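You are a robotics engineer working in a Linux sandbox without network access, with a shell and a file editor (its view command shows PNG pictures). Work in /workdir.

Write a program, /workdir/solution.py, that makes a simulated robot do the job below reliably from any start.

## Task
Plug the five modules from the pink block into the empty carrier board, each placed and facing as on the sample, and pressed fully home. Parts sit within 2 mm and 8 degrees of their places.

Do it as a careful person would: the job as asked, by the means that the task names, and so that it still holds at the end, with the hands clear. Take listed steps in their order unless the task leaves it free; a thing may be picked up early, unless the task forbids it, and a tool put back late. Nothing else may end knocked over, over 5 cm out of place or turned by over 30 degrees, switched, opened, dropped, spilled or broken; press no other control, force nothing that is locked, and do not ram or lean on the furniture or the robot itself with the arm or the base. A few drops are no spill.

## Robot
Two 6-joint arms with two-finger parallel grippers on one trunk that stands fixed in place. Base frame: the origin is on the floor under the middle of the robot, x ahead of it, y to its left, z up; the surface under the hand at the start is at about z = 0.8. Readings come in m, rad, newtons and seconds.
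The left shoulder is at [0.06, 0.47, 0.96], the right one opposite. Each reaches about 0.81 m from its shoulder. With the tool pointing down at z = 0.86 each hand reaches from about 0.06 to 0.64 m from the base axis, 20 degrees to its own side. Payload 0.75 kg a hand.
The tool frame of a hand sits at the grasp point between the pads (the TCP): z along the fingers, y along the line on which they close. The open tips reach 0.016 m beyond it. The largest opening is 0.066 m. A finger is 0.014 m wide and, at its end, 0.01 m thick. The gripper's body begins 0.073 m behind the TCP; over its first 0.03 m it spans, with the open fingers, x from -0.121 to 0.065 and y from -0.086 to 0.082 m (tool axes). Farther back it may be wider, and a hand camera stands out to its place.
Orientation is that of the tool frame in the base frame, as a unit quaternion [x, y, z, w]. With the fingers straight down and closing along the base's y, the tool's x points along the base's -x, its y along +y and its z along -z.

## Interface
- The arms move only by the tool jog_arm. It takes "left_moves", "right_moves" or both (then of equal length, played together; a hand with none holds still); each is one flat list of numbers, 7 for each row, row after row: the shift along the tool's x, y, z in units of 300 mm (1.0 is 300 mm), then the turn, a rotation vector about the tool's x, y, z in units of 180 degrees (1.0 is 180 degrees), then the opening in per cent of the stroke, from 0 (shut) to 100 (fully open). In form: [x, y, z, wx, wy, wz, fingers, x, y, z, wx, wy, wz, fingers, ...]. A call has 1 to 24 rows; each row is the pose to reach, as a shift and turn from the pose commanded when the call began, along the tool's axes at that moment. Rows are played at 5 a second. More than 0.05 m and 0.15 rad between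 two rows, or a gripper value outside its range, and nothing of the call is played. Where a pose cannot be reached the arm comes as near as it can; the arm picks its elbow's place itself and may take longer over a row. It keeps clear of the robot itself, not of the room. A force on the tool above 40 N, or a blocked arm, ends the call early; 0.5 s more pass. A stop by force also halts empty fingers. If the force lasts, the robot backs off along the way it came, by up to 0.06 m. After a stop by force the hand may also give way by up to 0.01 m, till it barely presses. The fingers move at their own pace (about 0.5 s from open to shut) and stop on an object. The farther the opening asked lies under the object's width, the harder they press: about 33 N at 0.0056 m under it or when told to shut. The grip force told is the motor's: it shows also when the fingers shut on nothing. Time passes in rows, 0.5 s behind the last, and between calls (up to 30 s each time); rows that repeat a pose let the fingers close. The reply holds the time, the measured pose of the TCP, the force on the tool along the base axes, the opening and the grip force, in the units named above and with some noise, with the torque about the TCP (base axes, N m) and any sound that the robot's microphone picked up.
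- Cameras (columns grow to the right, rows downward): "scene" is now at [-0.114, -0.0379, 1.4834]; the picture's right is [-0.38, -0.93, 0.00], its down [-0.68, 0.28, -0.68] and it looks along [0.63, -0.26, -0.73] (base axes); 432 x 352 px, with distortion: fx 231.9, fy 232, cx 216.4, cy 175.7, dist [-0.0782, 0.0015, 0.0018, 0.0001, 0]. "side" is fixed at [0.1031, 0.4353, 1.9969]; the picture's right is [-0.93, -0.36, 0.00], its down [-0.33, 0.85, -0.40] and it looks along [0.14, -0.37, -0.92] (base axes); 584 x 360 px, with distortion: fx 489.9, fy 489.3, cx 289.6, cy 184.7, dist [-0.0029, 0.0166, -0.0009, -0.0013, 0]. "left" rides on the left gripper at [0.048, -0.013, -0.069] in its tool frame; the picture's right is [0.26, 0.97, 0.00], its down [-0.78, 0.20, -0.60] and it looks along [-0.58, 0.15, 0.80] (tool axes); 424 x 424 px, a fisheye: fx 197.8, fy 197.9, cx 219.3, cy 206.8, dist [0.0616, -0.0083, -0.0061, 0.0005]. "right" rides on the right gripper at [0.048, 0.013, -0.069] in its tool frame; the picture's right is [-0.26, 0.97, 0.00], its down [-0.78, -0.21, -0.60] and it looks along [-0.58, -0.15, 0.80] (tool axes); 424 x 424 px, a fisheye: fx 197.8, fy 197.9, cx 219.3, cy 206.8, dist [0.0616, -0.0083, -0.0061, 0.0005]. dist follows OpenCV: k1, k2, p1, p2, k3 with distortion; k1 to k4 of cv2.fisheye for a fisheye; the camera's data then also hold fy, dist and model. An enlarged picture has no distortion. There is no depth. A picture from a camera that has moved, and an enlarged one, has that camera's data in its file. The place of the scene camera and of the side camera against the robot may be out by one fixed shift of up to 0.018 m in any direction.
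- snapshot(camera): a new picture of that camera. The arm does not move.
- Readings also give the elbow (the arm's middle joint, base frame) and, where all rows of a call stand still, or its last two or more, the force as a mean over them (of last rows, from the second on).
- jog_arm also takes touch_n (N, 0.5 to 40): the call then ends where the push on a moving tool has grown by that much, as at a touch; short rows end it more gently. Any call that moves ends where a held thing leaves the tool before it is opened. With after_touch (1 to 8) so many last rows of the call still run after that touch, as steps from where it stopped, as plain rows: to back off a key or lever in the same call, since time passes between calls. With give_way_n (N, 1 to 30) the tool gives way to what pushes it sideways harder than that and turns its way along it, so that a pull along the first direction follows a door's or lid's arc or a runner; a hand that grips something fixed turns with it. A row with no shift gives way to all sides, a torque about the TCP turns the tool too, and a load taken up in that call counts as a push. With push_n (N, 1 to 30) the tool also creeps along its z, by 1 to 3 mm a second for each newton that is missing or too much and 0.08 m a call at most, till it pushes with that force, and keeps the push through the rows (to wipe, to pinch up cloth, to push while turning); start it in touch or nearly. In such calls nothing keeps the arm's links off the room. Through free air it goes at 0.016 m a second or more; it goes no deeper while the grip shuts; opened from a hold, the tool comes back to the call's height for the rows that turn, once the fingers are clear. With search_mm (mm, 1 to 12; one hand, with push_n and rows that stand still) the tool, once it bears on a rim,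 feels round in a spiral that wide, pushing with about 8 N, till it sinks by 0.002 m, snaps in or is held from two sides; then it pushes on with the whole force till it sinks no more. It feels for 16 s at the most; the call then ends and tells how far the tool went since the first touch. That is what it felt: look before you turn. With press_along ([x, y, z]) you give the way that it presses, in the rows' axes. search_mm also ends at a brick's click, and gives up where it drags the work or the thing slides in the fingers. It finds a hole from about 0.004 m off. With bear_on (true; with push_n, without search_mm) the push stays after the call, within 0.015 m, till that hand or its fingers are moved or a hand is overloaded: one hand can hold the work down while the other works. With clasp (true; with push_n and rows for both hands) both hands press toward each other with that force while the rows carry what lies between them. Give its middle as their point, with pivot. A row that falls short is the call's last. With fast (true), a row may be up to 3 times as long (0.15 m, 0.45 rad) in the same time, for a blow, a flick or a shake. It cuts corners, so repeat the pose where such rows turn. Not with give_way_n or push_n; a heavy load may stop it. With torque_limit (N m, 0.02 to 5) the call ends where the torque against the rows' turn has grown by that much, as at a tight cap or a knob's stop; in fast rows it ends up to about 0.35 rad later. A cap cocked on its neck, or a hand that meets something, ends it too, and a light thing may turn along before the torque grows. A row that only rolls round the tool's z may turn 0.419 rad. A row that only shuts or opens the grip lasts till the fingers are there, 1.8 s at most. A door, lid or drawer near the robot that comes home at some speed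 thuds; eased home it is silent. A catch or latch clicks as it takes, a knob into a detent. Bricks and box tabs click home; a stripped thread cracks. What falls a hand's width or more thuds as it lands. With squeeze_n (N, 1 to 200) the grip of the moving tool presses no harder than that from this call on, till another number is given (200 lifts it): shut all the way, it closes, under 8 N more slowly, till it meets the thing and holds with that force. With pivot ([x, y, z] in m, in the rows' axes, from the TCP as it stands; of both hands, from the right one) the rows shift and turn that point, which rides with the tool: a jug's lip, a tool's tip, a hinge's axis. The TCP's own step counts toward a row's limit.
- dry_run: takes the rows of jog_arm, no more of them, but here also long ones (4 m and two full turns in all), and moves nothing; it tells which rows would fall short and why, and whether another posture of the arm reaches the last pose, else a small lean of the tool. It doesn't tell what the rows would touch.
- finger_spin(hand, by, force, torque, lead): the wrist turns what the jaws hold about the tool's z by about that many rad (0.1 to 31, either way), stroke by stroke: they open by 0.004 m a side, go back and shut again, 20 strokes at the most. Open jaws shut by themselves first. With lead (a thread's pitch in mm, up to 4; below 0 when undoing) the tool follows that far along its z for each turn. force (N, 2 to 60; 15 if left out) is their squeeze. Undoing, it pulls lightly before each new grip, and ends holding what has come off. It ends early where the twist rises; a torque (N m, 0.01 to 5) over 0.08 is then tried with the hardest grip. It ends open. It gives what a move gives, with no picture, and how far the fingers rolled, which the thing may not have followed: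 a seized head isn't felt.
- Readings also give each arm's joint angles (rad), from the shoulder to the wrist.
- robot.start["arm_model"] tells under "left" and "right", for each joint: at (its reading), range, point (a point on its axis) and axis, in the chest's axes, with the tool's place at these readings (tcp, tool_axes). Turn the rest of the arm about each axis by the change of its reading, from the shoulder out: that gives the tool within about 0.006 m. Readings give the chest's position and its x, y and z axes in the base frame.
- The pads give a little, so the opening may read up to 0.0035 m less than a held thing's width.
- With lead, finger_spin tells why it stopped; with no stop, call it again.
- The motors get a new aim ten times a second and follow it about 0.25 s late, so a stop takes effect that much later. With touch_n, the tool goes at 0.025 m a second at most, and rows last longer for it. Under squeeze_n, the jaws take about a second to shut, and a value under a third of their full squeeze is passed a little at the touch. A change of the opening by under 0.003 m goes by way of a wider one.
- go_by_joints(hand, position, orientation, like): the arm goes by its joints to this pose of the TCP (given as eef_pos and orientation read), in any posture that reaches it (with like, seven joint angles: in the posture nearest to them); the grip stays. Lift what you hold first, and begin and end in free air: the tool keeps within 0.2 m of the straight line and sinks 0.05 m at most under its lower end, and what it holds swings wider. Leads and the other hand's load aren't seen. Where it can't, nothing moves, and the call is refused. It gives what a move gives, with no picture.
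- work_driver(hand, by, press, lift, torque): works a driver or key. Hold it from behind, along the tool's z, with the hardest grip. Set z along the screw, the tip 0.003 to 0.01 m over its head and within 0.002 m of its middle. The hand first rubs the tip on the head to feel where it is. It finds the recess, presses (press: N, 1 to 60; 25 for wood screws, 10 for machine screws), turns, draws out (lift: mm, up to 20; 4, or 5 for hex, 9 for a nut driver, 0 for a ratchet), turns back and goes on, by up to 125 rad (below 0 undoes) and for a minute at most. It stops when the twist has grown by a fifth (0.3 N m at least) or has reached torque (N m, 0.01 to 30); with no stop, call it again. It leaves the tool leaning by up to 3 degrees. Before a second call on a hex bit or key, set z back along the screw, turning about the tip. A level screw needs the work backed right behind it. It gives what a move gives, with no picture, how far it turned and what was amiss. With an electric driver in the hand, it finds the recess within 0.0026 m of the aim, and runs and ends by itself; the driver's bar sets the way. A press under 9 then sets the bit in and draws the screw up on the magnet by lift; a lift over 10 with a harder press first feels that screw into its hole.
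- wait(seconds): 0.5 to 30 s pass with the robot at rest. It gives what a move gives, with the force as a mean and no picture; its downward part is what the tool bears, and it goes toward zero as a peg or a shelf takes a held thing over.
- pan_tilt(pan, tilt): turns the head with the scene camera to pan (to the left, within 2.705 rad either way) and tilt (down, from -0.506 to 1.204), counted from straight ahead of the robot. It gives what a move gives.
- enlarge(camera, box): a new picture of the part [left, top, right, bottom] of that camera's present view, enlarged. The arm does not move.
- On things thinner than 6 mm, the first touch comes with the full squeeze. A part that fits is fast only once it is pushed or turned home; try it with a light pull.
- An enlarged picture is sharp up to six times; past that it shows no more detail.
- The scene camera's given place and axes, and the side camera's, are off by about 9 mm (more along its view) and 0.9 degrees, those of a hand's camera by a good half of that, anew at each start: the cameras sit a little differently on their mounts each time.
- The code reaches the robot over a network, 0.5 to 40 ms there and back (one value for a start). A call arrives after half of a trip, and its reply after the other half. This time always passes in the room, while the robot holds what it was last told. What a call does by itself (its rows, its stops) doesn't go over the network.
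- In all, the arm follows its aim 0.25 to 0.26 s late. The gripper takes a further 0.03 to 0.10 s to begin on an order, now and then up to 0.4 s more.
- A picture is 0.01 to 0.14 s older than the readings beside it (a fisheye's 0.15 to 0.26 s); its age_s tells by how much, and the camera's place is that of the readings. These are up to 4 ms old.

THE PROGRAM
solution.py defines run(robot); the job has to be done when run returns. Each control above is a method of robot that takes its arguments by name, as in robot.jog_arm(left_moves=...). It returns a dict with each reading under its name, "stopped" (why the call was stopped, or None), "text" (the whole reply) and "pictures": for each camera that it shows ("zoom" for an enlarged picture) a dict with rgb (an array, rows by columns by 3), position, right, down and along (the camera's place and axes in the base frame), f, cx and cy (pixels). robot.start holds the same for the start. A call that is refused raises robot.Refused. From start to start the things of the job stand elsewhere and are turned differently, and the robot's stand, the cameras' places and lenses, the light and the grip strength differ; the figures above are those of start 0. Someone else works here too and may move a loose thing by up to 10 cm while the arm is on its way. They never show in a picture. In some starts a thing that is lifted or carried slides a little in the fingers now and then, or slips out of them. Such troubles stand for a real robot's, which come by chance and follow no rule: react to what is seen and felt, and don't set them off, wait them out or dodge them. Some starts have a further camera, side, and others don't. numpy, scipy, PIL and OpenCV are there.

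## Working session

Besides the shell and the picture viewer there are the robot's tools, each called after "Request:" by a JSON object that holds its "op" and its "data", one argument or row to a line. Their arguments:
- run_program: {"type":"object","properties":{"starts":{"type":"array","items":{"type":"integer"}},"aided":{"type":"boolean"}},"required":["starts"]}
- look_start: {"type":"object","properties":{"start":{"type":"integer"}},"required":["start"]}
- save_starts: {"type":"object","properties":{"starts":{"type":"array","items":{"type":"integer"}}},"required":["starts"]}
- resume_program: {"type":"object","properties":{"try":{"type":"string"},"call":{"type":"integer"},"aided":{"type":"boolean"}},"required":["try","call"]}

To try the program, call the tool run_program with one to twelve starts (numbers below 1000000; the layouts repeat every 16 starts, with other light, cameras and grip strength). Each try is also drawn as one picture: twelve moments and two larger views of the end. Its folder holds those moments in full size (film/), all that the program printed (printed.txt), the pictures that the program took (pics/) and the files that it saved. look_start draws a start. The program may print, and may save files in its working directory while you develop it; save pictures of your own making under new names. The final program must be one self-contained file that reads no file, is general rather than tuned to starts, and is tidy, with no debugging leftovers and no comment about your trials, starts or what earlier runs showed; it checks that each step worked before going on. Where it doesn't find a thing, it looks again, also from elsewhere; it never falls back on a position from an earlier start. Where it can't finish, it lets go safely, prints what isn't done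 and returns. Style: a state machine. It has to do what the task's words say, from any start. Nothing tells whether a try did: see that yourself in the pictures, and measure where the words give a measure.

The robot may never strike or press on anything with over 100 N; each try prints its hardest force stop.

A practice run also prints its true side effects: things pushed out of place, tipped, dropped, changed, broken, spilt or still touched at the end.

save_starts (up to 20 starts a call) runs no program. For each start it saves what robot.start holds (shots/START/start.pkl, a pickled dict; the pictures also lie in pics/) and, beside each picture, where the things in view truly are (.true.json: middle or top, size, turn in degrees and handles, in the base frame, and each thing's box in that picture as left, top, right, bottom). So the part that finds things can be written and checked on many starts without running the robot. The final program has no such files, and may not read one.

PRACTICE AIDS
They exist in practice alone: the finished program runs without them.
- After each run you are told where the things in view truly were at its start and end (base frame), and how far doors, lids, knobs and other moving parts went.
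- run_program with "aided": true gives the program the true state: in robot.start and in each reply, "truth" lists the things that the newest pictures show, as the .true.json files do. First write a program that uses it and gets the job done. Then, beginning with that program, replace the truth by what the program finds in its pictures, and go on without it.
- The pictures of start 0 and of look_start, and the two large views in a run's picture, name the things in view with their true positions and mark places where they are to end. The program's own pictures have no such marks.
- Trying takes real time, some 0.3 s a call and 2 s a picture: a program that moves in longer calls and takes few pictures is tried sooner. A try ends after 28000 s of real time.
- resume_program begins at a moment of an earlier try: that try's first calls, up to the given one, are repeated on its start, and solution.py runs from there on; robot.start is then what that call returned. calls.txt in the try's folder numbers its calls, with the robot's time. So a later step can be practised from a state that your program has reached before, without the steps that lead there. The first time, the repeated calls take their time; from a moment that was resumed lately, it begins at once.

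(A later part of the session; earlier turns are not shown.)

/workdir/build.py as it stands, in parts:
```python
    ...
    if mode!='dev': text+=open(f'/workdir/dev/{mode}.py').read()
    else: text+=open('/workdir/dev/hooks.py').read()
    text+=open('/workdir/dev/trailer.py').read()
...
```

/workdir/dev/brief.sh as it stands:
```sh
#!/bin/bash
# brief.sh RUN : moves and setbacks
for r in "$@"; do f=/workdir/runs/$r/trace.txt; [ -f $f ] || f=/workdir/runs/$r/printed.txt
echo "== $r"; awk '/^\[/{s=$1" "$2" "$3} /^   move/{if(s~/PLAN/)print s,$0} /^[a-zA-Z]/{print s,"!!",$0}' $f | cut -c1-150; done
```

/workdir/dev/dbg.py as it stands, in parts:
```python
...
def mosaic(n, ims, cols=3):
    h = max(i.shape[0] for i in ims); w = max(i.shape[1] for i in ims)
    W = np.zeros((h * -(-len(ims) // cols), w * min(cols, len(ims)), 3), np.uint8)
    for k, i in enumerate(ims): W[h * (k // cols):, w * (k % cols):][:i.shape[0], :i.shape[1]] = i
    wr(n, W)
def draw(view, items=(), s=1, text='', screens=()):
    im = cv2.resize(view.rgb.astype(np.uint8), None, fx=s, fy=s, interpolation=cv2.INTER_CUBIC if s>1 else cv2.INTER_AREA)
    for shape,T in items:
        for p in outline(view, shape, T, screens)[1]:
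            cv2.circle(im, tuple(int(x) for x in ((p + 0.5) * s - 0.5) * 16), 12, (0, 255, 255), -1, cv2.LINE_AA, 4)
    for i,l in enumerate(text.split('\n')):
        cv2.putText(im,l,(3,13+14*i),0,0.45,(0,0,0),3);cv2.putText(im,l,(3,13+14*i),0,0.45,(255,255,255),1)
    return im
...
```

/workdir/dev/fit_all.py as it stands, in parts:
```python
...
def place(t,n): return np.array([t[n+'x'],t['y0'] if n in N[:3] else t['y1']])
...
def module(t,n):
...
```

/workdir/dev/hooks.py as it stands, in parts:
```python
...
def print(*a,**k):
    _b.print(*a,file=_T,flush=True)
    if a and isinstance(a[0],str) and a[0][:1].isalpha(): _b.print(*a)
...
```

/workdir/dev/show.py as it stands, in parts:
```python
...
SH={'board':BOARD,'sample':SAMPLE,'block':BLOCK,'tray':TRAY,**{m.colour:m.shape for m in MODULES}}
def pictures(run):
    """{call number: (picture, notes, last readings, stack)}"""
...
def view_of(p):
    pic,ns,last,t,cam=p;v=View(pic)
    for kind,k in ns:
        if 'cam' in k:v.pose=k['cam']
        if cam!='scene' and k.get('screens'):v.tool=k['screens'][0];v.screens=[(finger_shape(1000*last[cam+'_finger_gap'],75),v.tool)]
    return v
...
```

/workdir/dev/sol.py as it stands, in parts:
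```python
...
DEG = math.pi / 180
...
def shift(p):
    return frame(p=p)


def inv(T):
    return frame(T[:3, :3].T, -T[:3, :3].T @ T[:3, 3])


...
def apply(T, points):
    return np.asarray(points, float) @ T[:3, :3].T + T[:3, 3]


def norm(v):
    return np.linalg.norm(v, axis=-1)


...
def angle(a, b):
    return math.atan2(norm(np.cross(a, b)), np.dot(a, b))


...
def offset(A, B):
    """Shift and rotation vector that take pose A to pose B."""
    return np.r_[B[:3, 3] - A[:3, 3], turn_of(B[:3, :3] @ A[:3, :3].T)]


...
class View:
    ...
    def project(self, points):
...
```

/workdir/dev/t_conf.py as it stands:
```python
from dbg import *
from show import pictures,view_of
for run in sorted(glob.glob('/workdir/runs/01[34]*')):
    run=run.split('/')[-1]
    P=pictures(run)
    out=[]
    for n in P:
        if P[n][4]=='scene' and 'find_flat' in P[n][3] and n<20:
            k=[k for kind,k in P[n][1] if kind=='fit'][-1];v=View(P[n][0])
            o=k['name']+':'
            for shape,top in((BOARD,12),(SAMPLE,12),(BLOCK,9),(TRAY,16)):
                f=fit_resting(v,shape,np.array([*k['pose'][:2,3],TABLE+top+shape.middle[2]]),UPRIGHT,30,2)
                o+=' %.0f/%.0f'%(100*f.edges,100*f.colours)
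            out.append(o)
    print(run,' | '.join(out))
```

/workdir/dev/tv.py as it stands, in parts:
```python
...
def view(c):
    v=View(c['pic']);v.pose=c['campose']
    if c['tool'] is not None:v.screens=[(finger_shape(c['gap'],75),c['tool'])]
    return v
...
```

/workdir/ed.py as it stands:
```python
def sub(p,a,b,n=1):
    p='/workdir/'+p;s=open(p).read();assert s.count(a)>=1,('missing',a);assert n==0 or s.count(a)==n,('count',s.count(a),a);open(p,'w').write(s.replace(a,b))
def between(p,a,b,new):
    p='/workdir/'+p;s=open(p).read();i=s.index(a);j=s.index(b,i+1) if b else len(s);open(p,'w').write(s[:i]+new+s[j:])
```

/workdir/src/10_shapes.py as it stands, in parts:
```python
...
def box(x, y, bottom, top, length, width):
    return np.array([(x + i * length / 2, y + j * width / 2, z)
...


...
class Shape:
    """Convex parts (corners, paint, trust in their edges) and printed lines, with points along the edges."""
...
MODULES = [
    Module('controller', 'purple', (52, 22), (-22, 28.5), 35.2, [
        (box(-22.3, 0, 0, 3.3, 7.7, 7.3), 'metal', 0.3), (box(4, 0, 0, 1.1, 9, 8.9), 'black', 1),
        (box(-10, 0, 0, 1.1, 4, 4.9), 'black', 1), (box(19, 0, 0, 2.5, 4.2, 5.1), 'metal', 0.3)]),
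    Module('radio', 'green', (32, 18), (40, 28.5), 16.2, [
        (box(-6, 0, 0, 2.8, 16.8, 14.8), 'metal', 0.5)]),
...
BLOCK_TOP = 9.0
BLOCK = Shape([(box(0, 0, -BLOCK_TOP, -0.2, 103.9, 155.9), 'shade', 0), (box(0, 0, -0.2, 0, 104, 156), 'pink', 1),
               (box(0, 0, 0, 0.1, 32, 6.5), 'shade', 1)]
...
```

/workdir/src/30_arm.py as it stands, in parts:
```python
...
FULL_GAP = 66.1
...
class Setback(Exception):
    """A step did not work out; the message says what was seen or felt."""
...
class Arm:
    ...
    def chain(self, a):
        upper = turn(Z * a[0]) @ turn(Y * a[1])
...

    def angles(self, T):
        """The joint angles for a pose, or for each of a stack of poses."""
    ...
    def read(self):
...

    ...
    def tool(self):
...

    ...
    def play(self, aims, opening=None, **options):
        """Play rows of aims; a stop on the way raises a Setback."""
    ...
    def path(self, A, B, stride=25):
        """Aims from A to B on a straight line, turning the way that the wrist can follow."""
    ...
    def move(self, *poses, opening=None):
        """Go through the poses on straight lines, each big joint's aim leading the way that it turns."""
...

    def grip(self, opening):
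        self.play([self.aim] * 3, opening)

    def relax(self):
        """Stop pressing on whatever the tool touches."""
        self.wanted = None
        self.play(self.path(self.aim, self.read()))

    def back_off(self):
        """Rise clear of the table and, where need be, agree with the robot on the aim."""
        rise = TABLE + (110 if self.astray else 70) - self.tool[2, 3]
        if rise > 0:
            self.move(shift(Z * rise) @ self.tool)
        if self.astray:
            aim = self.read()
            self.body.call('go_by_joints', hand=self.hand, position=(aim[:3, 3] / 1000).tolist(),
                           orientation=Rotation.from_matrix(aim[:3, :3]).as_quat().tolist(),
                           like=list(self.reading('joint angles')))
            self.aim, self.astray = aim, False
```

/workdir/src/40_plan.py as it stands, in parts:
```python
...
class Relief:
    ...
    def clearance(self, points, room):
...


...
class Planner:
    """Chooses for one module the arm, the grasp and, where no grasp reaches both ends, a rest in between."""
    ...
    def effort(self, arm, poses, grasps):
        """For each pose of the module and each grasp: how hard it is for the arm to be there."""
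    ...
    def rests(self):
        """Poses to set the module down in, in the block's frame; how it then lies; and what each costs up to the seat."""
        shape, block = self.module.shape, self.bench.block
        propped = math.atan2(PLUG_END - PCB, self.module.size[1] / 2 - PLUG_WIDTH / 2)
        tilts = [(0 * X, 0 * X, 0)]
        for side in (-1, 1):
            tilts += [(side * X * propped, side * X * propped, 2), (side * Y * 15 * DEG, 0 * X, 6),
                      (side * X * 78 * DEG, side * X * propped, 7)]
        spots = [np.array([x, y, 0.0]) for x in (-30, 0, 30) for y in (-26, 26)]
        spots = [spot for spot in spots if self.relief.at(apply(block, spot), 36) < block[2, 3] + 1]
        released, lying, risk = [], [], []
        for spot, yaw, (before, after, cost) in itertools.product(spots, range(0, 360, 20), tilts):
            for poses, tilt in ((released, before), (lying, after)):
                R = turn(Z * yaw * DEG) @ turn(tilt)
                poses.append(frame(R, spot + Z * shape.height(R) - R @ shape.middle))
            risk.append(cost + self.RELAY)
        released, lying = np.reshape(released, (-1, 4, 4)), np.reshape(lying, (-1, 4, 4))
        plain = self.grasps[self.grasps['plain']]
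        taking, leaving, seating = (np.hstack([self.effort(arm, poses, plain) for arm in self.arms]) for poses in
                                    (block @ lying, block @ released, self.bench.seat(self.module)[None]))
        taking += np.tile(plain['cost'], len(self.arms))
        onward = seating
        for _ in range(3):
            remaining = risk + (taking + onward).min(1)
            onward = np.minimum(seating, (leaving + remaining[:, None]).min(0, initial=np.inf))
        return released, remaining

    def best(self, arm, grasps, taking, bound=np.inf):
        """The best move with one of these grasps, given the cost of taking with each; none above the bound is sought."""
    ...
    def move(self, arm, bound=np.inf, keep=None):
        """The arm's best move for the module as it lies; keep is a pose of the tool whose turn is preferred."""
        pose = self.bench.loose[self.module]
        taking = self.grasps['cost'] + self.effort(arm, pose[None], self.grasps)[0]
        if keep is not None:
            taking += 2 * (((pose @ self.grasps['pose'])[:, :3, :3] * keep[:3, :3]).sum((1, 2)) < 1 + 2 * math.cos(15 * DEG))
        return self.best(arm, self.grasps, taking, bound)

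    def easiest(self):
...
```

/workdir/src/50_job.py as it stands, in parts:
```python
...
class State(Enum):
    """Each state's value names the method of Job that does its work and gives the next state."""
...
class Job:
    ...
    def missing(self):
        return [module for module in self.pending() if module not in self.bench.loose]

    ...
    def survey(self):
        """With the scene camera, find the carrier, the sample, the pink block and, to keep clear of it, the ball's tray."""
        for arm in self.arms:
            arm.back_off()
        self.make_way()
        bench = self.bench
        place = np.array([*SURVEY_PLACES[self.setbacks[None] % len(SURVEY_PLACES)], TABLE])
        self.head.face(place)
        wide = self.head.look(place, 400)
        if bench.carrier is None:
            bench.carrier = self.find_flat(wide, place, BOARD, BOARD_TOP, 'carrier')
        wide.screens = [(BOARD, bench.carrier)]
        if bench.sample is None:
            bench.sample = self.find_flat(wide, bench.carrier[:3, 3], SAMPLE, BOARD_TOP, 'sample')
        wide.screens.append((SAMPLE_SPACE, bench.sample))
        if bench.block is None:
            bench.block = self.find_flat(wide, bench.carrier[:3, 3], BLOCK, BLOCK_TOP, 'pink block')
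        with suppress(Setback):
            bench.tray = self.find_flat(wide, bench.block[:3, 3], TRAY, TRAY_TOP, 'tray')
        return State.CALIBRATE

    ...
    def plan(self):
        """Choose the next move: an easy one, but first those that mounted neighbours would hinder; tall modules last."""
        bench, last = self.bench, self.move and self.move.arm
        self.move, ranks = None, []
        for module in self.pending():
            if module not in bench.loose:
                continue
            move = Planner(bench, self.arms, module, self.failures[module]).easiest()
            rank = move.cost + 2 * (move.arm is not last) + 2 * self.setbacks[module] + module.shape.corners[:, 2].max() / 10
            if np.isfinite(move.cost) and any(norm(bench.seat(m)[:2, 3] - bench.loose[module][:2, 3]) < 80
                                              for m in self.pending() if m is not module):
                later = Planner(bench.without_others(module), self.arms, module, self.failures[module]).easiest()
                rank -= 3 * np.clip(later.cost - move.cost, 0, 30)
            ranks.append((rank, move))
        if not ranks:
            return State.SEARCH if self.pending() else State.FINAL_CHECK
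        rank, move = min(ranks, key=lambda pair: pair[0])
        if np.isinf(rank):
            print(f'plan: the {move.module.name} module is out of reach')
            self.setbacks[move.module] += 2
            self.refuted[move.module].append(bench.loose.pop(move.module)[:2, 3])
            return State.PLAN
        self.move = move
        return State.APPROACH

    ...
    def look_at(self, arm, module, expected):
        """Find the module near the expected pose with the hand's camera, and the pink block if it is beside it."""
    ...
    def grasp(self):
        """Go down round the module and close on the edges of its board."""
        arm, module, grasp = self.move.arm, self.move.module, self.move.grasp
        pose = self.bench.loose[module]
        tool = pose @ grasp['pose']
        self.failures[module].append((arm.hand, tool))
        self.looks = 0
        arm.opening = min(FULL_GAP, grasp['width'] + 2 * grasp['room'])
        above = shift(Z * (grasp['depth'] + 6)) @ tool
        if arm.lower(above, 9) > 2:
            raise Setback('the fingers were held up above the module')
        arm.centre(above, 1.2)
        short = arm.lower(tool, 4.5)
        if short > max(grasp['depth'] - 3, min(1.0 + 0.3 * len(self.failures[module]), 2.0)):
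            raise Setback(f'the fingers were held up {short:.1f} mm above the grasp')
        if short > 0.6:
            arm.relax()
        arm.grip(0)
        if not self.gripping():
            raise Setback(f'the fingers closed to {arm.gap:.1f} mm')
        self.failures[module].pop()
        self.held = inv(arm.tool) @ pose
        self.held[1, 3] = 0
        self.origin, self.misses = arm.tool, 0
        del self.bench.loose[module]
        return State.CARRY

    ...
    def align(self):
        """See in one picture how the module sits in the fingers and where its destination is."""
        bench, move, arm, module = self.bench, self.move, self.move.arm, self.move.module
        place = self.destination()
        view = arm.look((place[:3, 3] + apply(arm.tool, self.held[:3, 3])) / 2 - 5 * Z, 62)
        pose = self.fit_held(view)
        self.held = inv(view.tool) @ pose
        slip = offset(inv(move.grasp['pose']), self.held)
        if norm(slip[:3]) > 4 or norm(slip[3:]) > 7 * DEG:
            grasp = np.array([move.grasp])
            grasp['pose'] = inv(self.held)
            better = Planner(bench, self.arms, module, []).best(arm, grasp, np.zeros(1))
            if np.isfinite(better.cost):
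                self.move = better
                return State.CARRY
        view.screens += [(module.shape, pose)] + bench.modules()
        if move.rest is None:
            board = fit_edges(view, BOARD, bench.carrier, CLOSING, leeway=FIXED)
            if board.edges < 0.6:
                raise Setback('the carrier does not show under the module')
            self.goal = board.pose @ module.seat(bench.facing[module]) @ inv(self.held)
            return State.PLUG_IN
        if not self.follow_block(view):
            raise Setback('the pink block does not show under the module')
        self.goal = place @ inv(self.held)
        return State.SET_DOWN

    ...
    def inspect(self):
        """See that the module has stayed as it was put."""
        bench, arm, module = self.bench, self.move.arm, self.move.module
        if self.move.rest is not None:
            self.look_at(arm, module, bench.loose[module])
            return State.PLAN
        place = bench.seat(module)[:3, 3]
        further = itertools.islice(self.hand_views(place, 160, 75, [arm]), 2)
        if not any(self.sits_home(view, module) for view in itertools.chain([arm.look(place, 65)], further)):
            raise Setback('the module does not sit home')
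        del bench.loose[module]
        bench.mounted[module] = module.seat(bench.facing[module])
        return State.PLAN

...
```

View /workdir/v/t.png

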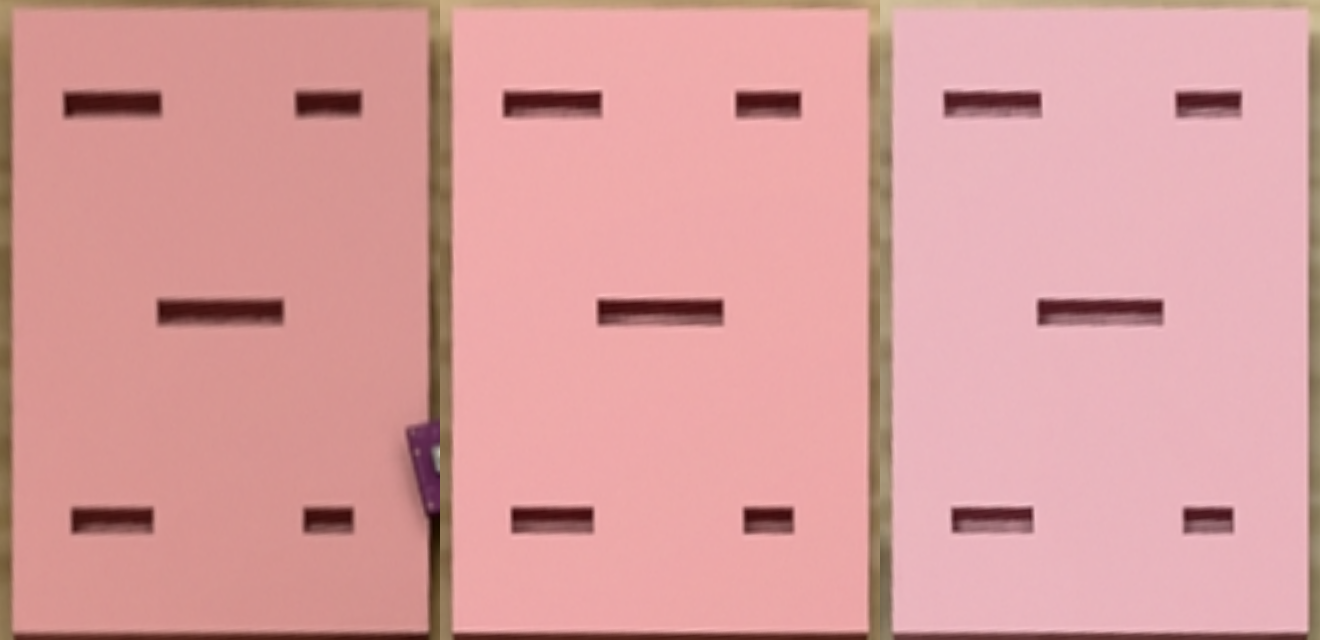

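```bash
cd /workdir; cat > /tmp/e3.py <<'E'
import sys; sys.path.insert(0,'/workdir')
from ed import *
S,V,A,P,J=['src/'+n for n in('10_shapes.py','20_vision.py','30_arm.py','40_plan.py','50_job.py')]
between(S,"BLOCK = Shape(","TRAY_TOP",'''BLOCK_SLOTS = [(-27, 54, 25), (27, 54, 17), (0, 2, 32), (-27, -50, 21), (27, -50, 13)]     # x, y, length
BLOCK = Shape([(box(0, 0, -BLOCK_TOP, -0.2, 103.9, 155.9), 'shade', 0), (box(0, 0, -0.2, 0, 104, 156), 'pink', 1)]
              + [(box(x, y, 0, 0.1, length, 6.9), 'shade', 1) for x, y, length in BLOCK_SLOTS], spacing=2.0)
''')
sub(P,"for x in (-30, 0, 30) for y in (-26, 26)]","for x in (-28, 0, 28) for y in (-24, 28)]")
between(A,"    def grip(self, opening):","    def back_off",'''    def grip(self, opening):
        """Move the fingers; first the aim goes where friction holds the joints, so the tool neither presses nor sinks."""
        self.wanted = None
        self.play(self.path(self.aim, self.chain(self.angles(self.read()) + 0.8 * self.leads.mean(0))))
        self.play([self.aim] * 3, opening)

''')
sub(J,"""        if short > 0.6:
            arm.relax()
""","")
sub(J,"""        arm.relax()
        self.bench.loose""","""        self.bench.loose""")
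sub(P,"""        pose = self.bench.loose[self.module]
        taking =""","""        pose = self.bench.loose[self.module]
        corners = apply(pose, self.module.shape.corners)
        afloat = self.relief.clearance(corners[[corners[:, 2].argmin()]], 0)
        if abs(afloat) < 5:
            pose = shift(-Z * afloat) @ pose
        taking =""")
sub(J,"""            self.look_at(arm, module, bench.loose[module])
            return State.PLAN
""","""            put = bench.loose[module]
            self.look_at(arm, module, put)
            if angle(bench.loose[module][:3, 2], put[:3, 2]) > 25 * DEG:
                self.failures[module].append((arm.hand, self.goal))
            return State.PLAN
""")
between(J,"        slip = offset(inv(move.grasp['pose']), self.held)","        view.screens += [(module.shape, pose)]",'''        grasps = np.array([move.grasp, move.grasp])
        grasps['pose'][1] = inv(self.held)
        slip = offset(inv(move.grasp['pose']), self.held)
        planner = Planner(bench, self.arms, module, [])
        meant, actual = planner.effort(arm, place[None], grasps)[0]
        if norm(slip[:3]) > 5 or norm(slip[3:]) > 7 * DEG or actual > meant + 10:
            better = planner.best(arm, grasps[1:], np.zeros(1))
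            if np.isfinite(better.cost):
                self.move = better
                return State.CARRY
''')
sub(J,"""            if np.isfinite(move.cost) and any(""","""            sides = {np.sign(m.socket[0] - module.socket[0]) for m in MODULES if m.socket[1] == module.socket[1]}
            rank -= 9 * (len(sides) == 3)
            if np.isfinite(move.cost) and any(""")
sub(J,'"""Choose the next move: an easy one, but first those that mounted neighbours would hinder; tall modules last."""',
 '''"""Choose the next move, an easy one if there is a choice.

        Early come modules whose seat lies between two others, or that mounted ones would hinder; tall ones come late."""''')
open('/workdir/dev/drop.py','w').write(open('/workdir/dev/hooks.py').read()+'''
# ---- injected drops
_carry=Job.carry
def _dropping(self):
    if not hasattr(self,'rng'): self.rng=np.random.default_rng(int(abs(self.bench.carrier[0,3])*1000));self.drops=0
    if self.drops<3 and self.misses==0 and self.rng.random()<0.55:
        self.drops+=1;arm=self.move.arm;f=self.rng.choice([0.1,0.4,0.7,0.85,1.0])
        real=arm.play
        def cut(aims,opening=None,**k):
            arm.play=real;del arm.play
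            real(aims[:max(2,int(len(aims)*f))],opening)
            print('drop injected at',f,self.move.module.colour,(arm.tool@self.held)[:3,3].round())
            real([arm.aim]*3,FULL_GAP);real([arm.aim]*3,0)
            arm.aim,arm.wanted,arm.astray=arm.read(),None,True
            raise Setback('injected')
        arm.play=cut
    return _carry(self)
Job.carry=_dropping
''')
E
python3 /tmp/e3.py; python3 build.py drop; python3 -c "import solution"; cd dev; python3 t_conf.py | cut -c1-140 | awk '{print $1,$(NF-1)}' | tr '\n' ' '
```

```text
013_start15 100/67 013_start2 100/82 013_start4 100/72 013_start9 99/64 014_start10 100/81 014_start3 99/81 014_start5 100/77 014_start6 99/70 014_start7 100/77 014_start8 100/71 
```

Request:
{"op": "run_program", "data": {
  "starts": [33,35,38,40,42,46],
  "aided": true
}}

```text
start 33: the program ran to its end; ended at 392 s after 289 calls; force stops 0; side effects: none; picture: runs/016_start33/film.png
truly, at the start (base frame, m): purple controller module middle [0.457, 0.095, 0.808], turned -111.0 degrees; green radio module middle [0.233, -0.005, 0.808], turned -76.0 degrees; red thumbstick module middle [0.243, -0.087, 0.819], turned 114.0 degrees; blue screen module middle [0.243, 0.091, 0.807], turned -107.0 degrees; yellow keypad module middle [0.355, 0.107, 0.809], turned 131.0 degrees; white trackball middle [0.35, -0.136, 0.818], turned -68.0 degrees; black parts tray middle [0.35, -0.136, 0.808], turned -68.0 degrees; pink antistatic block middle [0.328, 0.034, 0.804], turned -90.0 degrees; flux brush middle [0.5, 0.1, 0.808], turned -90.0 degrees; bench cloth middle [0.573, 0.338, 0.801]; sponge middle [0.6, 0.12, 0.816]; small green lead board middle [0.58, -0.05, 0.804], turned -90.0 degrees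; solder reel middle [0.647, -0.18, 0.813], turned -90.0 degrees; iron cord middle [0.75, 0.123, 0.806]; soldering iron middle [0.73, -0.05, 0.828], turned -90.0 degrees; iron rest middle [0.73, -0.068, 0.82], turned -90.0 degrees
truly, at the end (base frame, m): purple controller module middle [0.353, 0.212, 0.82], turned -90.0 degrees; green radio module middle [0.353, 0.15, 0.82], turned -90.0 degrees; red thumbstick module middle [0.305, 0.235, 0.832], turned -90.0 degrees; blue screen module middle [0.305, 0.19, 0.82], turned -90.0 degrees; yellow keypad module middle [0.305, 0.145, 0.823], turned -91.0 degrees; direction pad middle [0.536, -0.437, 0.827], turned to 0.0 degrees (shut 0.0, open 5.0); gamepad front shell middle [0.536, -0.456, 0.814], turned -90.0 degrees; left rear paddle middle [0.525, -0.573, 0.83], slid to -0.0 (shut 0.0, open 0.001); gamepad back shell middle [0.525, -0.613, 0.821], turned -90.0 degrees; right rear paddle middle [0.525, -0.654, 0.83], slid to -0.0 (shut 0.0, open 0.001); bench cloth middle [0.573, 0.338, 0.801]; thumbstick cap middle [0.614, -0.42, 0.811], turned -90.0 degrees; clear sensor lens middle [0.622, -0.444, 0.806], turned -90.0 degrees; green circuit board middle [0.622, -0.51, 0.803], turned -90.0 degrees; grid mat middle [0.627, -0.5, 0.801], turned -90.0 degrees; right shoulder bumper middle [0.602, -0.587, 0.809], turned -90.0 degrees
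truly, parts that move: direction pad turns from 0 (shut) to 5 (open) degrees: 0 at the start, 0 to 0 on the way, 0 at the end; right rear paddle slides from 0 (shut) to 1 (open) mm: -0 at the start, -0 to -0 on the way, -0 at the end; left rear paddle slides from 0 (shut) to 1 (open) mm: -0 at the start, -0 to -0 on the way, -0 at the end
drop injected at 0.4 yellow [329.  89. 848.]
carry (keypad): injected
drop injected at 0.4 blue [298. 145. 864.]
carry (screen): injected
drop injected at 1.0 blue [297. 191. 844.]
carry (screen): injected
All five modules are plugged in as on the sample.
wall 538 cpu 64 pictures 51

start 35: the program ran to its end; ended at 943 s after 419 calls; force stops 0; side effects: none; picture: runs/016_start35/film.png
truly, at the start (base frame, m): purple controller module middle [0.495, -0.103, 0.808], turned 170.0 degrees; green radio module middle [0.501, -0.178, 0.808], turned -15.0 degrees; red thumbstick module middle [0.321, -0.274, 0.819], turned -164.0 degrees; blue screen module middle [0.45, -0.046, 0.807], turned -92.0 degrees; yellow keypad module middle [0.377, -0.342, 0.81], turned -99.0 degrees; pink antistatic block middle [0.378, -0.166, 0.804], turned -90.0 degrees; white trackball middle [0.452, -0.319, 0.818], turned -56.0 degrees; flux brush middle [0.55, -0.1, 0.808], turned -90.0 degrees; black parts tray middle [0.452, -0.319, 0.808], turned -56.0 degrees; sponge middle [0.65, -0.08, 0.816]; bench cloth middle [0.623, 0.138, 0.801]
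truly, at the end (base frame, m): purple controller module middle [0.403, 0.012, 0.82], turned -90.0 degrees; green radio module middle [0.403, -0.05, 0.82], turned -90.0 degrees; red thumbstick module middle [0.355, 0.035, 0.832], turned -90.0 degrees; blue screen module middle [0.378, 0.017, 0.819], turned -10.0 degrees; yellow keypad module middle [0.355, -0.055, 0.823], turned -90.0 degrees; white trackball middle [0.452, -0.319, 0.818], turned -56.0 degrees; black parts tray middle [0.452, -0.319, 0.808], turned -56.0 degrees; pink antistatic block middle [0.378, -0.168, 0.804], turned -90.0 degrees; direction pad middle [0.587, -0.637, 0.827], turned to 0.0 degrees (shut 0.0, open 5.0); gamepad front shell middle [0.586, -0.656, 0.814], turned -90.0 degrees; small green lead board middle [0.63, -0.25, 0.804], turned -90.0 degrees; solder reel middle [0.697, -0.38, 0.813], turned -90.0 degrees
truly, parts that move: direction pad turns from 0 (shut) to 5 (open) degrees: 0 at the start, 0 to 0 on the way, 0 at the end; soldering station power key slides from 0 (shut) to 2 (open) mm: -0 at the start, -0 to -0 on the way, -0 at the end
drop injected at 0.85 blue [365. -34. 852.]
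carry (screen): injected
approach (radio): the module is not where it was
drop injected at 0.1 yellow [ 384. -364.  827.]
carry (keypad): injected
drop injected at 1.0 purple [416. -11. 841.]
carry (controller): injected
plan: the screen module is out of reach
approach (screen): the module is not where it was
approach (screen): the module is not where it was
plan: the screen module is out of reach
plan: the screen module is out of reach
plan: the screen module is out of reach
Not plugged in: screen.
wall 1398 cpu 462 pictures 114

start 38: the program ran to its end; ended at 890 s after 404 calls; force stops 0; side effects: none; picture: runs/016_start38/film.png
truly, at the start (base frame, m): purple controller module middle [0.448, -0.308, 0.808], turned 129.0 degrees; green radio module middle [0.422, -0.228, 0.808], turned -34.0 degrees; red thumbstick module middle [0.545, -0.13, 0.819], turned 31.0 degrees; blue screen module middle [0.321, -0.154, 0.807], turned 96.0 degrees; yellow keypad module middle [0.509, 0.07, 0.81], turned 155.0 degrees; white trackball middle [0.531, -0.289, 0.818], turned -77.0 degrees; black parts tray middle [0.531, -0.289, 0.808], turned -77.0 degrees; pink antistatic block middle [0.428, -0.166, 0.804], turned -90.0 degrees; flux brush middle [0.6, -0.1, 0.808], turned -90.0 degrees; small green lead board middle [0.68, -0.25, 0.804], turned -90.0 degrees
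truly, at the end (base frame, m): purple controller module middle [0.46, -0.021, 0.817], turned -178.0 degrees; green radio module middle [0.453, -0.05, 0.82], turned -89.0 degrees; red thumbstick module middle [0.405, 0.035, 0.832], turned -89.0 degrees; blue screen module middle [0.339, -0.063, 0.807], turned -32.0 degrees; yellow keypad module middle [0.405, -0.055, 0.823], turned -90.0 degrees; white trackball middle [0.531, -0.289, 0.818], turned -77.0 degrees; black parts tray middle [0.531, -0.289, 0.808], turned -77.0 degrees; pink antistatic block middle [0.428, -0.167, 0.804], turned -91.0 degrees; direction pad middle [0.637, -0.637, 0.827], turned to 0.0 degrees (shut 0.0, open 5.0); gamepad front shell middle [0.636, -0.656, 0.814], turned -90.0 degrees
truly, parts that move: direction pad turns from 0 (shut) to 5 (open) degrees: 0 at the start, 0 to 0 on the way, 0 at the end
drop injected at 0.7 blue [373. -65. 855.]
carry (screen): injected
drop injected at 0.85 purple [444. -44. 857.]
carry (controller): injected
drop injected at 0.1 green [ 412. -242.  828.]
carry (radio): injected
plug_in (radio): the plug bears on the rim of the socket
plan: the controller module is out of reach
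plan: the screen module is out of reach
plan: the controller module is out of reach
plan: the screen module is out of reach
plan: the controller module is out of reach
plan: the screen module is out of reach
approach (screen): the module is not where it was
plan: the controller module is out of reach
plan: the screen module is out of reach
plan: the controller module is out of reach
Not plugged in: controller, screen.
wall 1318 cpu 433 pictures 99

start 40: the program ran to its end; ended at 671 s after 359 calls; force stops 0; side effects: none; picture: runs/016_start40/film.png
truly, at the start (base frame, m): purple controller module middle [0.536, -0.104, 0.808], turned 56.0 degrees; green radio module middle [0.346, -0.217, 0.808], turned 174.0 degrees; red thumbstick module middle [0.325, -0.12, 0.819], turned 48.0 degrees; blue screen module middle [0.334, 0.022, 0.807], turned 166.0 degrees; yellow keypad module middle [0.526, 0.052, 0.81], turned 138.0 degrees; pink antistatic block middle [0.428, -0.066, 0.804], turned -90.0 degrees; white trackball middle [0.487, -0.215, 0.818], turned -101.0 degrees; black parts tray middle [0.487, -0.215, 0.808], turned -101.0 degrees; flux brush middle [0.6, 0.0, 0.808], turned -90.0 degrees; small green lead board middle [0.68, -0.15, 0.804], turned -90.0 degrees
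truly, at the end (base frame, m): purple controller module middle [0.453, 0.112, 0.82], turned -90.0 degrees; green radio module middle [0.453, 0.05, 0.82], turned -90.0 degrees; red thumbstick module middle [0.405, 0.135, 0.832], turned -90.0 degrees; blue screen module middle [0.405, 0.09, 0.82], turned -90.0 degrees; yellow keypad module middle [0.405, 0.045, 0.823], turned -90.0 degrees; white trackball middle [0.487, -0.215, 0.818], turned -101.0 degrees; black parts tray middle [0.487, -0.215, 0.808], turned -101.0 degrees; direction pad middle [0.637, -0.537, 0.827], turned to 0.0 degrees (shut 0.0, open 5.0); gamepad front shell middle [0.636, -0.556, 0.814], turned -90.0 degrees
truly, parts that move: direction pad turns from 0 (shut) to 5 (open) degrees: 0 at the start, 0 to 0 on the way, 0 at the end
approach (screen): the module is not where it was
drop injected at 0.4 blue [388.  68. 850.]
carry (screen): injected
drop injected at 0.4 green [ 412. -131.  865.]
carry (radio): injected
drop injected at 0.85 purple [444. -34. 853.]
carry (controller): injected
All five modules are plugged in as on the sample.
wall 884 cpu 204 pictures 63

start 42: the program ran to its end; ended at 897 s after 540 calls; force stops 0; side effects: none; picture: runs/016_start42/film.png
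truly, at the start (base frame, m): purple controller module middle [0.489, 0.127, 0.808], turned 164.0 degrees; green radio module middle [0.315, 0.054, 0.808], turned 5.0 degrees; red thumbstick module middle [0.498, -0.069, 0.819], turned -90.0 degrees; blue screen module middle [0.493, 0.069, 0.807], turned 99.0 degrees; yellow keypad module middle [0.347, -0.128, 0.81], turned 39.0 degrees; pink antistatic block middle [0.378, -0.016, 0.804], turned -90.0 degrees; white trackball middle [0.482, -0.133, 0.818], turned -109.0 degrees; black parts tray middle [0.482, -0.133, 0.808], turned -109.0 degrees; flux brush middle [0.55, 0.05, 0.808], turned -90.0 degrees; small green lead board middle [0.63, -0.1, 0.804], turned -90.0 degrees; sponge middle [0.65, 0.07, 0.816]; solder reel middle [0.697, -0.23, 0.813], turned -90.0 degrees
truly, at the end (base frame, m): purple controller module middle [0.403, 0.162, 0.82], turned -90.0 degrees; green radio module middle [0.403, 0.1, 0.82], turned -90.0 degrees; red thumbstick module middle [0.355, 0.185, 0.832], turned -90.0 degrees; blue screen module middle [0.442, 0.116, 0.81], turned -22.0 degrees; yellow keypad module middle [0.355, 0.095, 0.823], turned -90.0 degrees; direction pad middle [0.587, -0.487, 0.827], turned to 0.0 degrees (shut 0.0, open 5.0); gamepad front shell middle [0.586, -0.506, 0.814], turned -90.0 degrees; gamepad back shell middle [0.575, -0.663, 0.821], turned -90.0 degrees; bench cloth middle [0.623, 0.288, 0.801]; thumbstick cap middle [0.664, -0.47, 0.811], turned -90.0 degrees; white trackball middle [0.482, -0.133, 0.818], turned -109.0 degrees; black parts tray middle [0.482, -0.133, 0.808], turned -109.0 degrees; green circuit board middle [0.673, -0.56, 0.803], turned -90.0 degrees; grid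 mat middle [0.677, -0.55, 0.801], turned -90.0 degrees; right shoulder bumper middle [0.653, -0.637, 0.809], turned -90.0 degrees
truly, parts that move: direction pad turns from 0 (shut) to 5 (open) degrees: 0 at the start, 0 to 0 on the way, 0 at the end; right rear paddle slides from 0 (shut) to 1 (open) mm: -0 at the start, -0 to -0 on the way, -0 at the end
drop injected at 0.4 blue [443. 102. 852.]
carry (screen): injected
drop injected at 0.1 purple [481. 138. 821.]
carry (controller): injected
grasp (thumbstick): the fingers closed to 0.0 mm
drop injected at 1.0 red [349. 195. 848.]
carry (thumbstick): injected
grasp (screen): the fingers were held up above the module
grasp (screen): the fingers were held up above the module
grasp (screen): the fingers were held up above the module
grasp (screen): the fingers were held up above the module
grasp (screen): the fingers were held up above the module
grasp (screen): the fingers were held up 9.9 mm above the grasp
grasp (screen): the fingers were held up above the module
grasp (screen): the fingers were held up 9.0 mm above the grasp
grasp (screen): the fingers were held up above the module
final_check: the radio module does not sit home
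Not plugged in: screen.
wall 1104 cpu 233 pictures 89

start 46: the program ran to its end; ended at 957 s after 434 calls; force stops 0; side effects: none; picture: runs/016_start46/film.png
truly, at the start (base frame, m): purple controller module middle [0.424, -0.168, 0.808], turned -153.0 degrees; green radio module middle [0.336, 0.022, 0.808], turned -68.0 degrees; red thumbstick module middle [0.435, -0.007, 0.819], turned -167.0 degrees; blue screen module middle [0.547, -0.045, 0.807], turned 4.0 degrees; yellow keypad module middle [0.55, 0.059, 0.81], turned -81.0 degrees; pink antistatic block middle [0.428, -0.066, 0.804], turned -90.0 degrees; white trackball middle [0.544, -0.171, 0.818], turned -93.0 degrees; black parts tray middle [0.544, -0.171, 0.808], turned -93.0 degrees; flux brush middle [0.6, 0.0, 0.808], turned -90.0 degrees; small green lead board middle [0.68, -0.15, 0.804], turned -90.0 degrees; bench cloth middle [0.673, 0.238, 0.801]; sponge middle [0.7, 0.02, 0.816]; solder reel middle [0.747, -0.28, 0.813], turned -90.0 degrees
truly, at the end (base frame, m): purple controller module middle [0.453, 0.112, 0.82], turned -90.0 degrees; green radio module middle [0.455, 0.076, 0.819], turned 89.0 degrees; red thumbstick module middle [0.405, 0.135, 0.832], turned -90.0 degrees; blue screen module middle [0.445, 0.004, 0.807], turned -91.0 degrees; yellow keypad module middle [0.405, 0.045, 0.823], turned -90.0 degrees; direction pad middle [0.637, -0.537, 0.827], turned to 0.0 degrees (shut 0.0, open 5.0); gamepad front shell middle [0.636, -0.556, 0.814], turned -90.0 degrees; white trackball middle [0.544, -0.171, 0.818], turned -93.0 degrees; black parts tray middle [0.544, -0.171, 0.808], turned -93.0 degrees
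truly, parts that move: direction pad turns from 0 (shut) to 5 (open) degrees: 0 at the start, 0 to 0 on the way, 0 at the end
drop injected at 1.0 green [463.  45. 845.]
carry (radio): injected
drop injected at 1.0 blue [416.  88. 847.]
carry (screen): injected
drop injected at 0.4 blue [425. -37. 857.]
carry (screen): injected
plan: the radio module is out of reach
plan: the screen module is out of reach
plan: the radio module is out of reach
plan: the screen module is out of reach
plan: the radio module is out of reach
plan: the screen module is out of reach
approach (screen): the module is not where it was
approach (screen): the module is not where it was
plan: the radio module is out of reach
plan: the radio module is out of reach
Not plugged in: radio, screen.
wall 1326 cpu 431 pictures 106
```

```bash
cd /workdir/dev; cat > t_land.py <<'E'
from dbg import *
from show import *
import sys
ims=[]
for arg in sys.argv[1:]:
    run,col,cam=arg.split(':')
    P=pictures(run)
    ns=[n for n in P if (P[n][4]=='scene')==(cam=='s') and any(k.get('name')==col and k.get('who')=='identify' for _,k in P[n][1])]
    n=ns[-1];v=view_of(P[n]);k=max((k for _,k in P[n][1] if k.get('name')==col and k.get('who')=='identify'),key=lambda k:k['edges']+k['colours'])
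    print(arg,n,k['pose'][:3,3].round(),'tilt',round(angle(k['pose'][:3,2],Z)/DEG),'%.2f %.2f'%(k['edges'],k['colours']))
    if cam=='s':
        c=v.project(k['pose'][:3,3]).round().astype(int);im=draw(v,[(SH[col],k['pose'])],3);c=np.clip(c*3-210,0,None);ims.append(im[c[1]:c[1]+420,c[0]:c[0]+420])
    else: ims.append(draw(v,[(SH[col],k['pose'])],1,str(n)))
mosaic('t',ims,3)
E
python3 t_land.py 016_start35:blue:s 016_start38:purple:s 016_start38:blue:s 016_start42:blue:h 016_start46:green:s 016_start46:blue:s; ./brief.sh 016_start42 | sed -n 8,32p
```

```text
016_start35:blue:s 411 [387.  -4. 820.] tilt 176 0.90 0.52
016_start38:purple:s 390 [361.  20. 813.] tilt 107 0.80 0.35
016_start38:blue:s 377 [578. -55. 814.] tilt 135 0.90 0.36
016_start42:blue:h 412 [431. 129. 805.] tilt 167 0.86 0.70
016_start46:green:s 423 [465.  72. 816.] tilt 177 0.93 0.56
016_start46:blue:s 404 [411.  82. 822.] tilt 22 0.79 0.45
[86 t164] PLAN    move green LX c1.0 g1.0 d5.5 0/1.24>0/1.15 
[118 t208] PLAN    move purple LY c0.0 g0.0 d5.5 0/0.88>0/1.40 
[151 t254] PLAN    move yellow RY c3.5 g0.0 d5.5 23/1.03>24/0.72 
[190 t305] PLAN    move red RY c6.1 g0.0 d5.5 -11/0.75>-12/0.99 REST0
[193 t320] GRASP !! grasp (thumbstick): the fingers closed to 0.0 mm
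[213 t347] PLAN    move red LY c6.7 g0.0 d5.5 -30/0.59>-29/1.93 
[225 t365] CARRY !! drop injected at 1.0 red [349. 195. 848.]
[225 t365] CARRY !! carry (thumbstick): injected
[237 t382] PLAN    move blue RX c167.3 g8.6 d2.5 -45/0.86>54/1.48 REST78
[240 t403] GRASP !! grasp (screen): the fingers were held up above the module
[255 t424] PLAN    move blue RX c167.6 g7.6 d2.5 -45/0.86>54/1.48 REST78
[258 t440] GRASP !! grasp (screen): the fingers were held up above the module
[272 t462] PLAN    move blue RX c171.1 g7.6 d2.5 -45/0.86>54/1.48 REST78
[275 t476] GRASP !! grasp (screen): the fingers were held up above the module
[291 t498] PLAN    move blue RX c174.1 g7.6 d2.5 -45/0.86>54/1.48 REST78
[294 t512] GRASP !! grasp (screen): the fingers were held up above the module
[308 t533] PLAN    move blue RX c176.9 g7.6 d2.5 -45/0.86>54/1.48 REST78
[311 t546] GRASP !! grasp (screen): the fingers were held up above the module
[326 t567] PLAN    move blue RX c179.5 g7.6 d2.5 -45/0.86>54/1.48 REST78
[329 t580] GRASP !! grasp (screen): the fingers were held up 9.9 mm above the grasp
[352 t608] PLAN    move blue RX c183.3 g7.6 d2.5 -45/0.86>54/1.48 REST78
[355 t623] GRASP !! grasp (screen): the fingers were held up above the module
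[376 t649] PLAN    move blue RX c185.1 g7.6 d2.5 -45/0.86>54/1.48 REST78
[379 t663] GRASP !! grasp (screen): the fingers were held up 9.0 mm above the grasp
[409 t696] PLAN    move blue RX c190.0 g7.6 d2.5 -45/0.87>54/1.48 REST78
```

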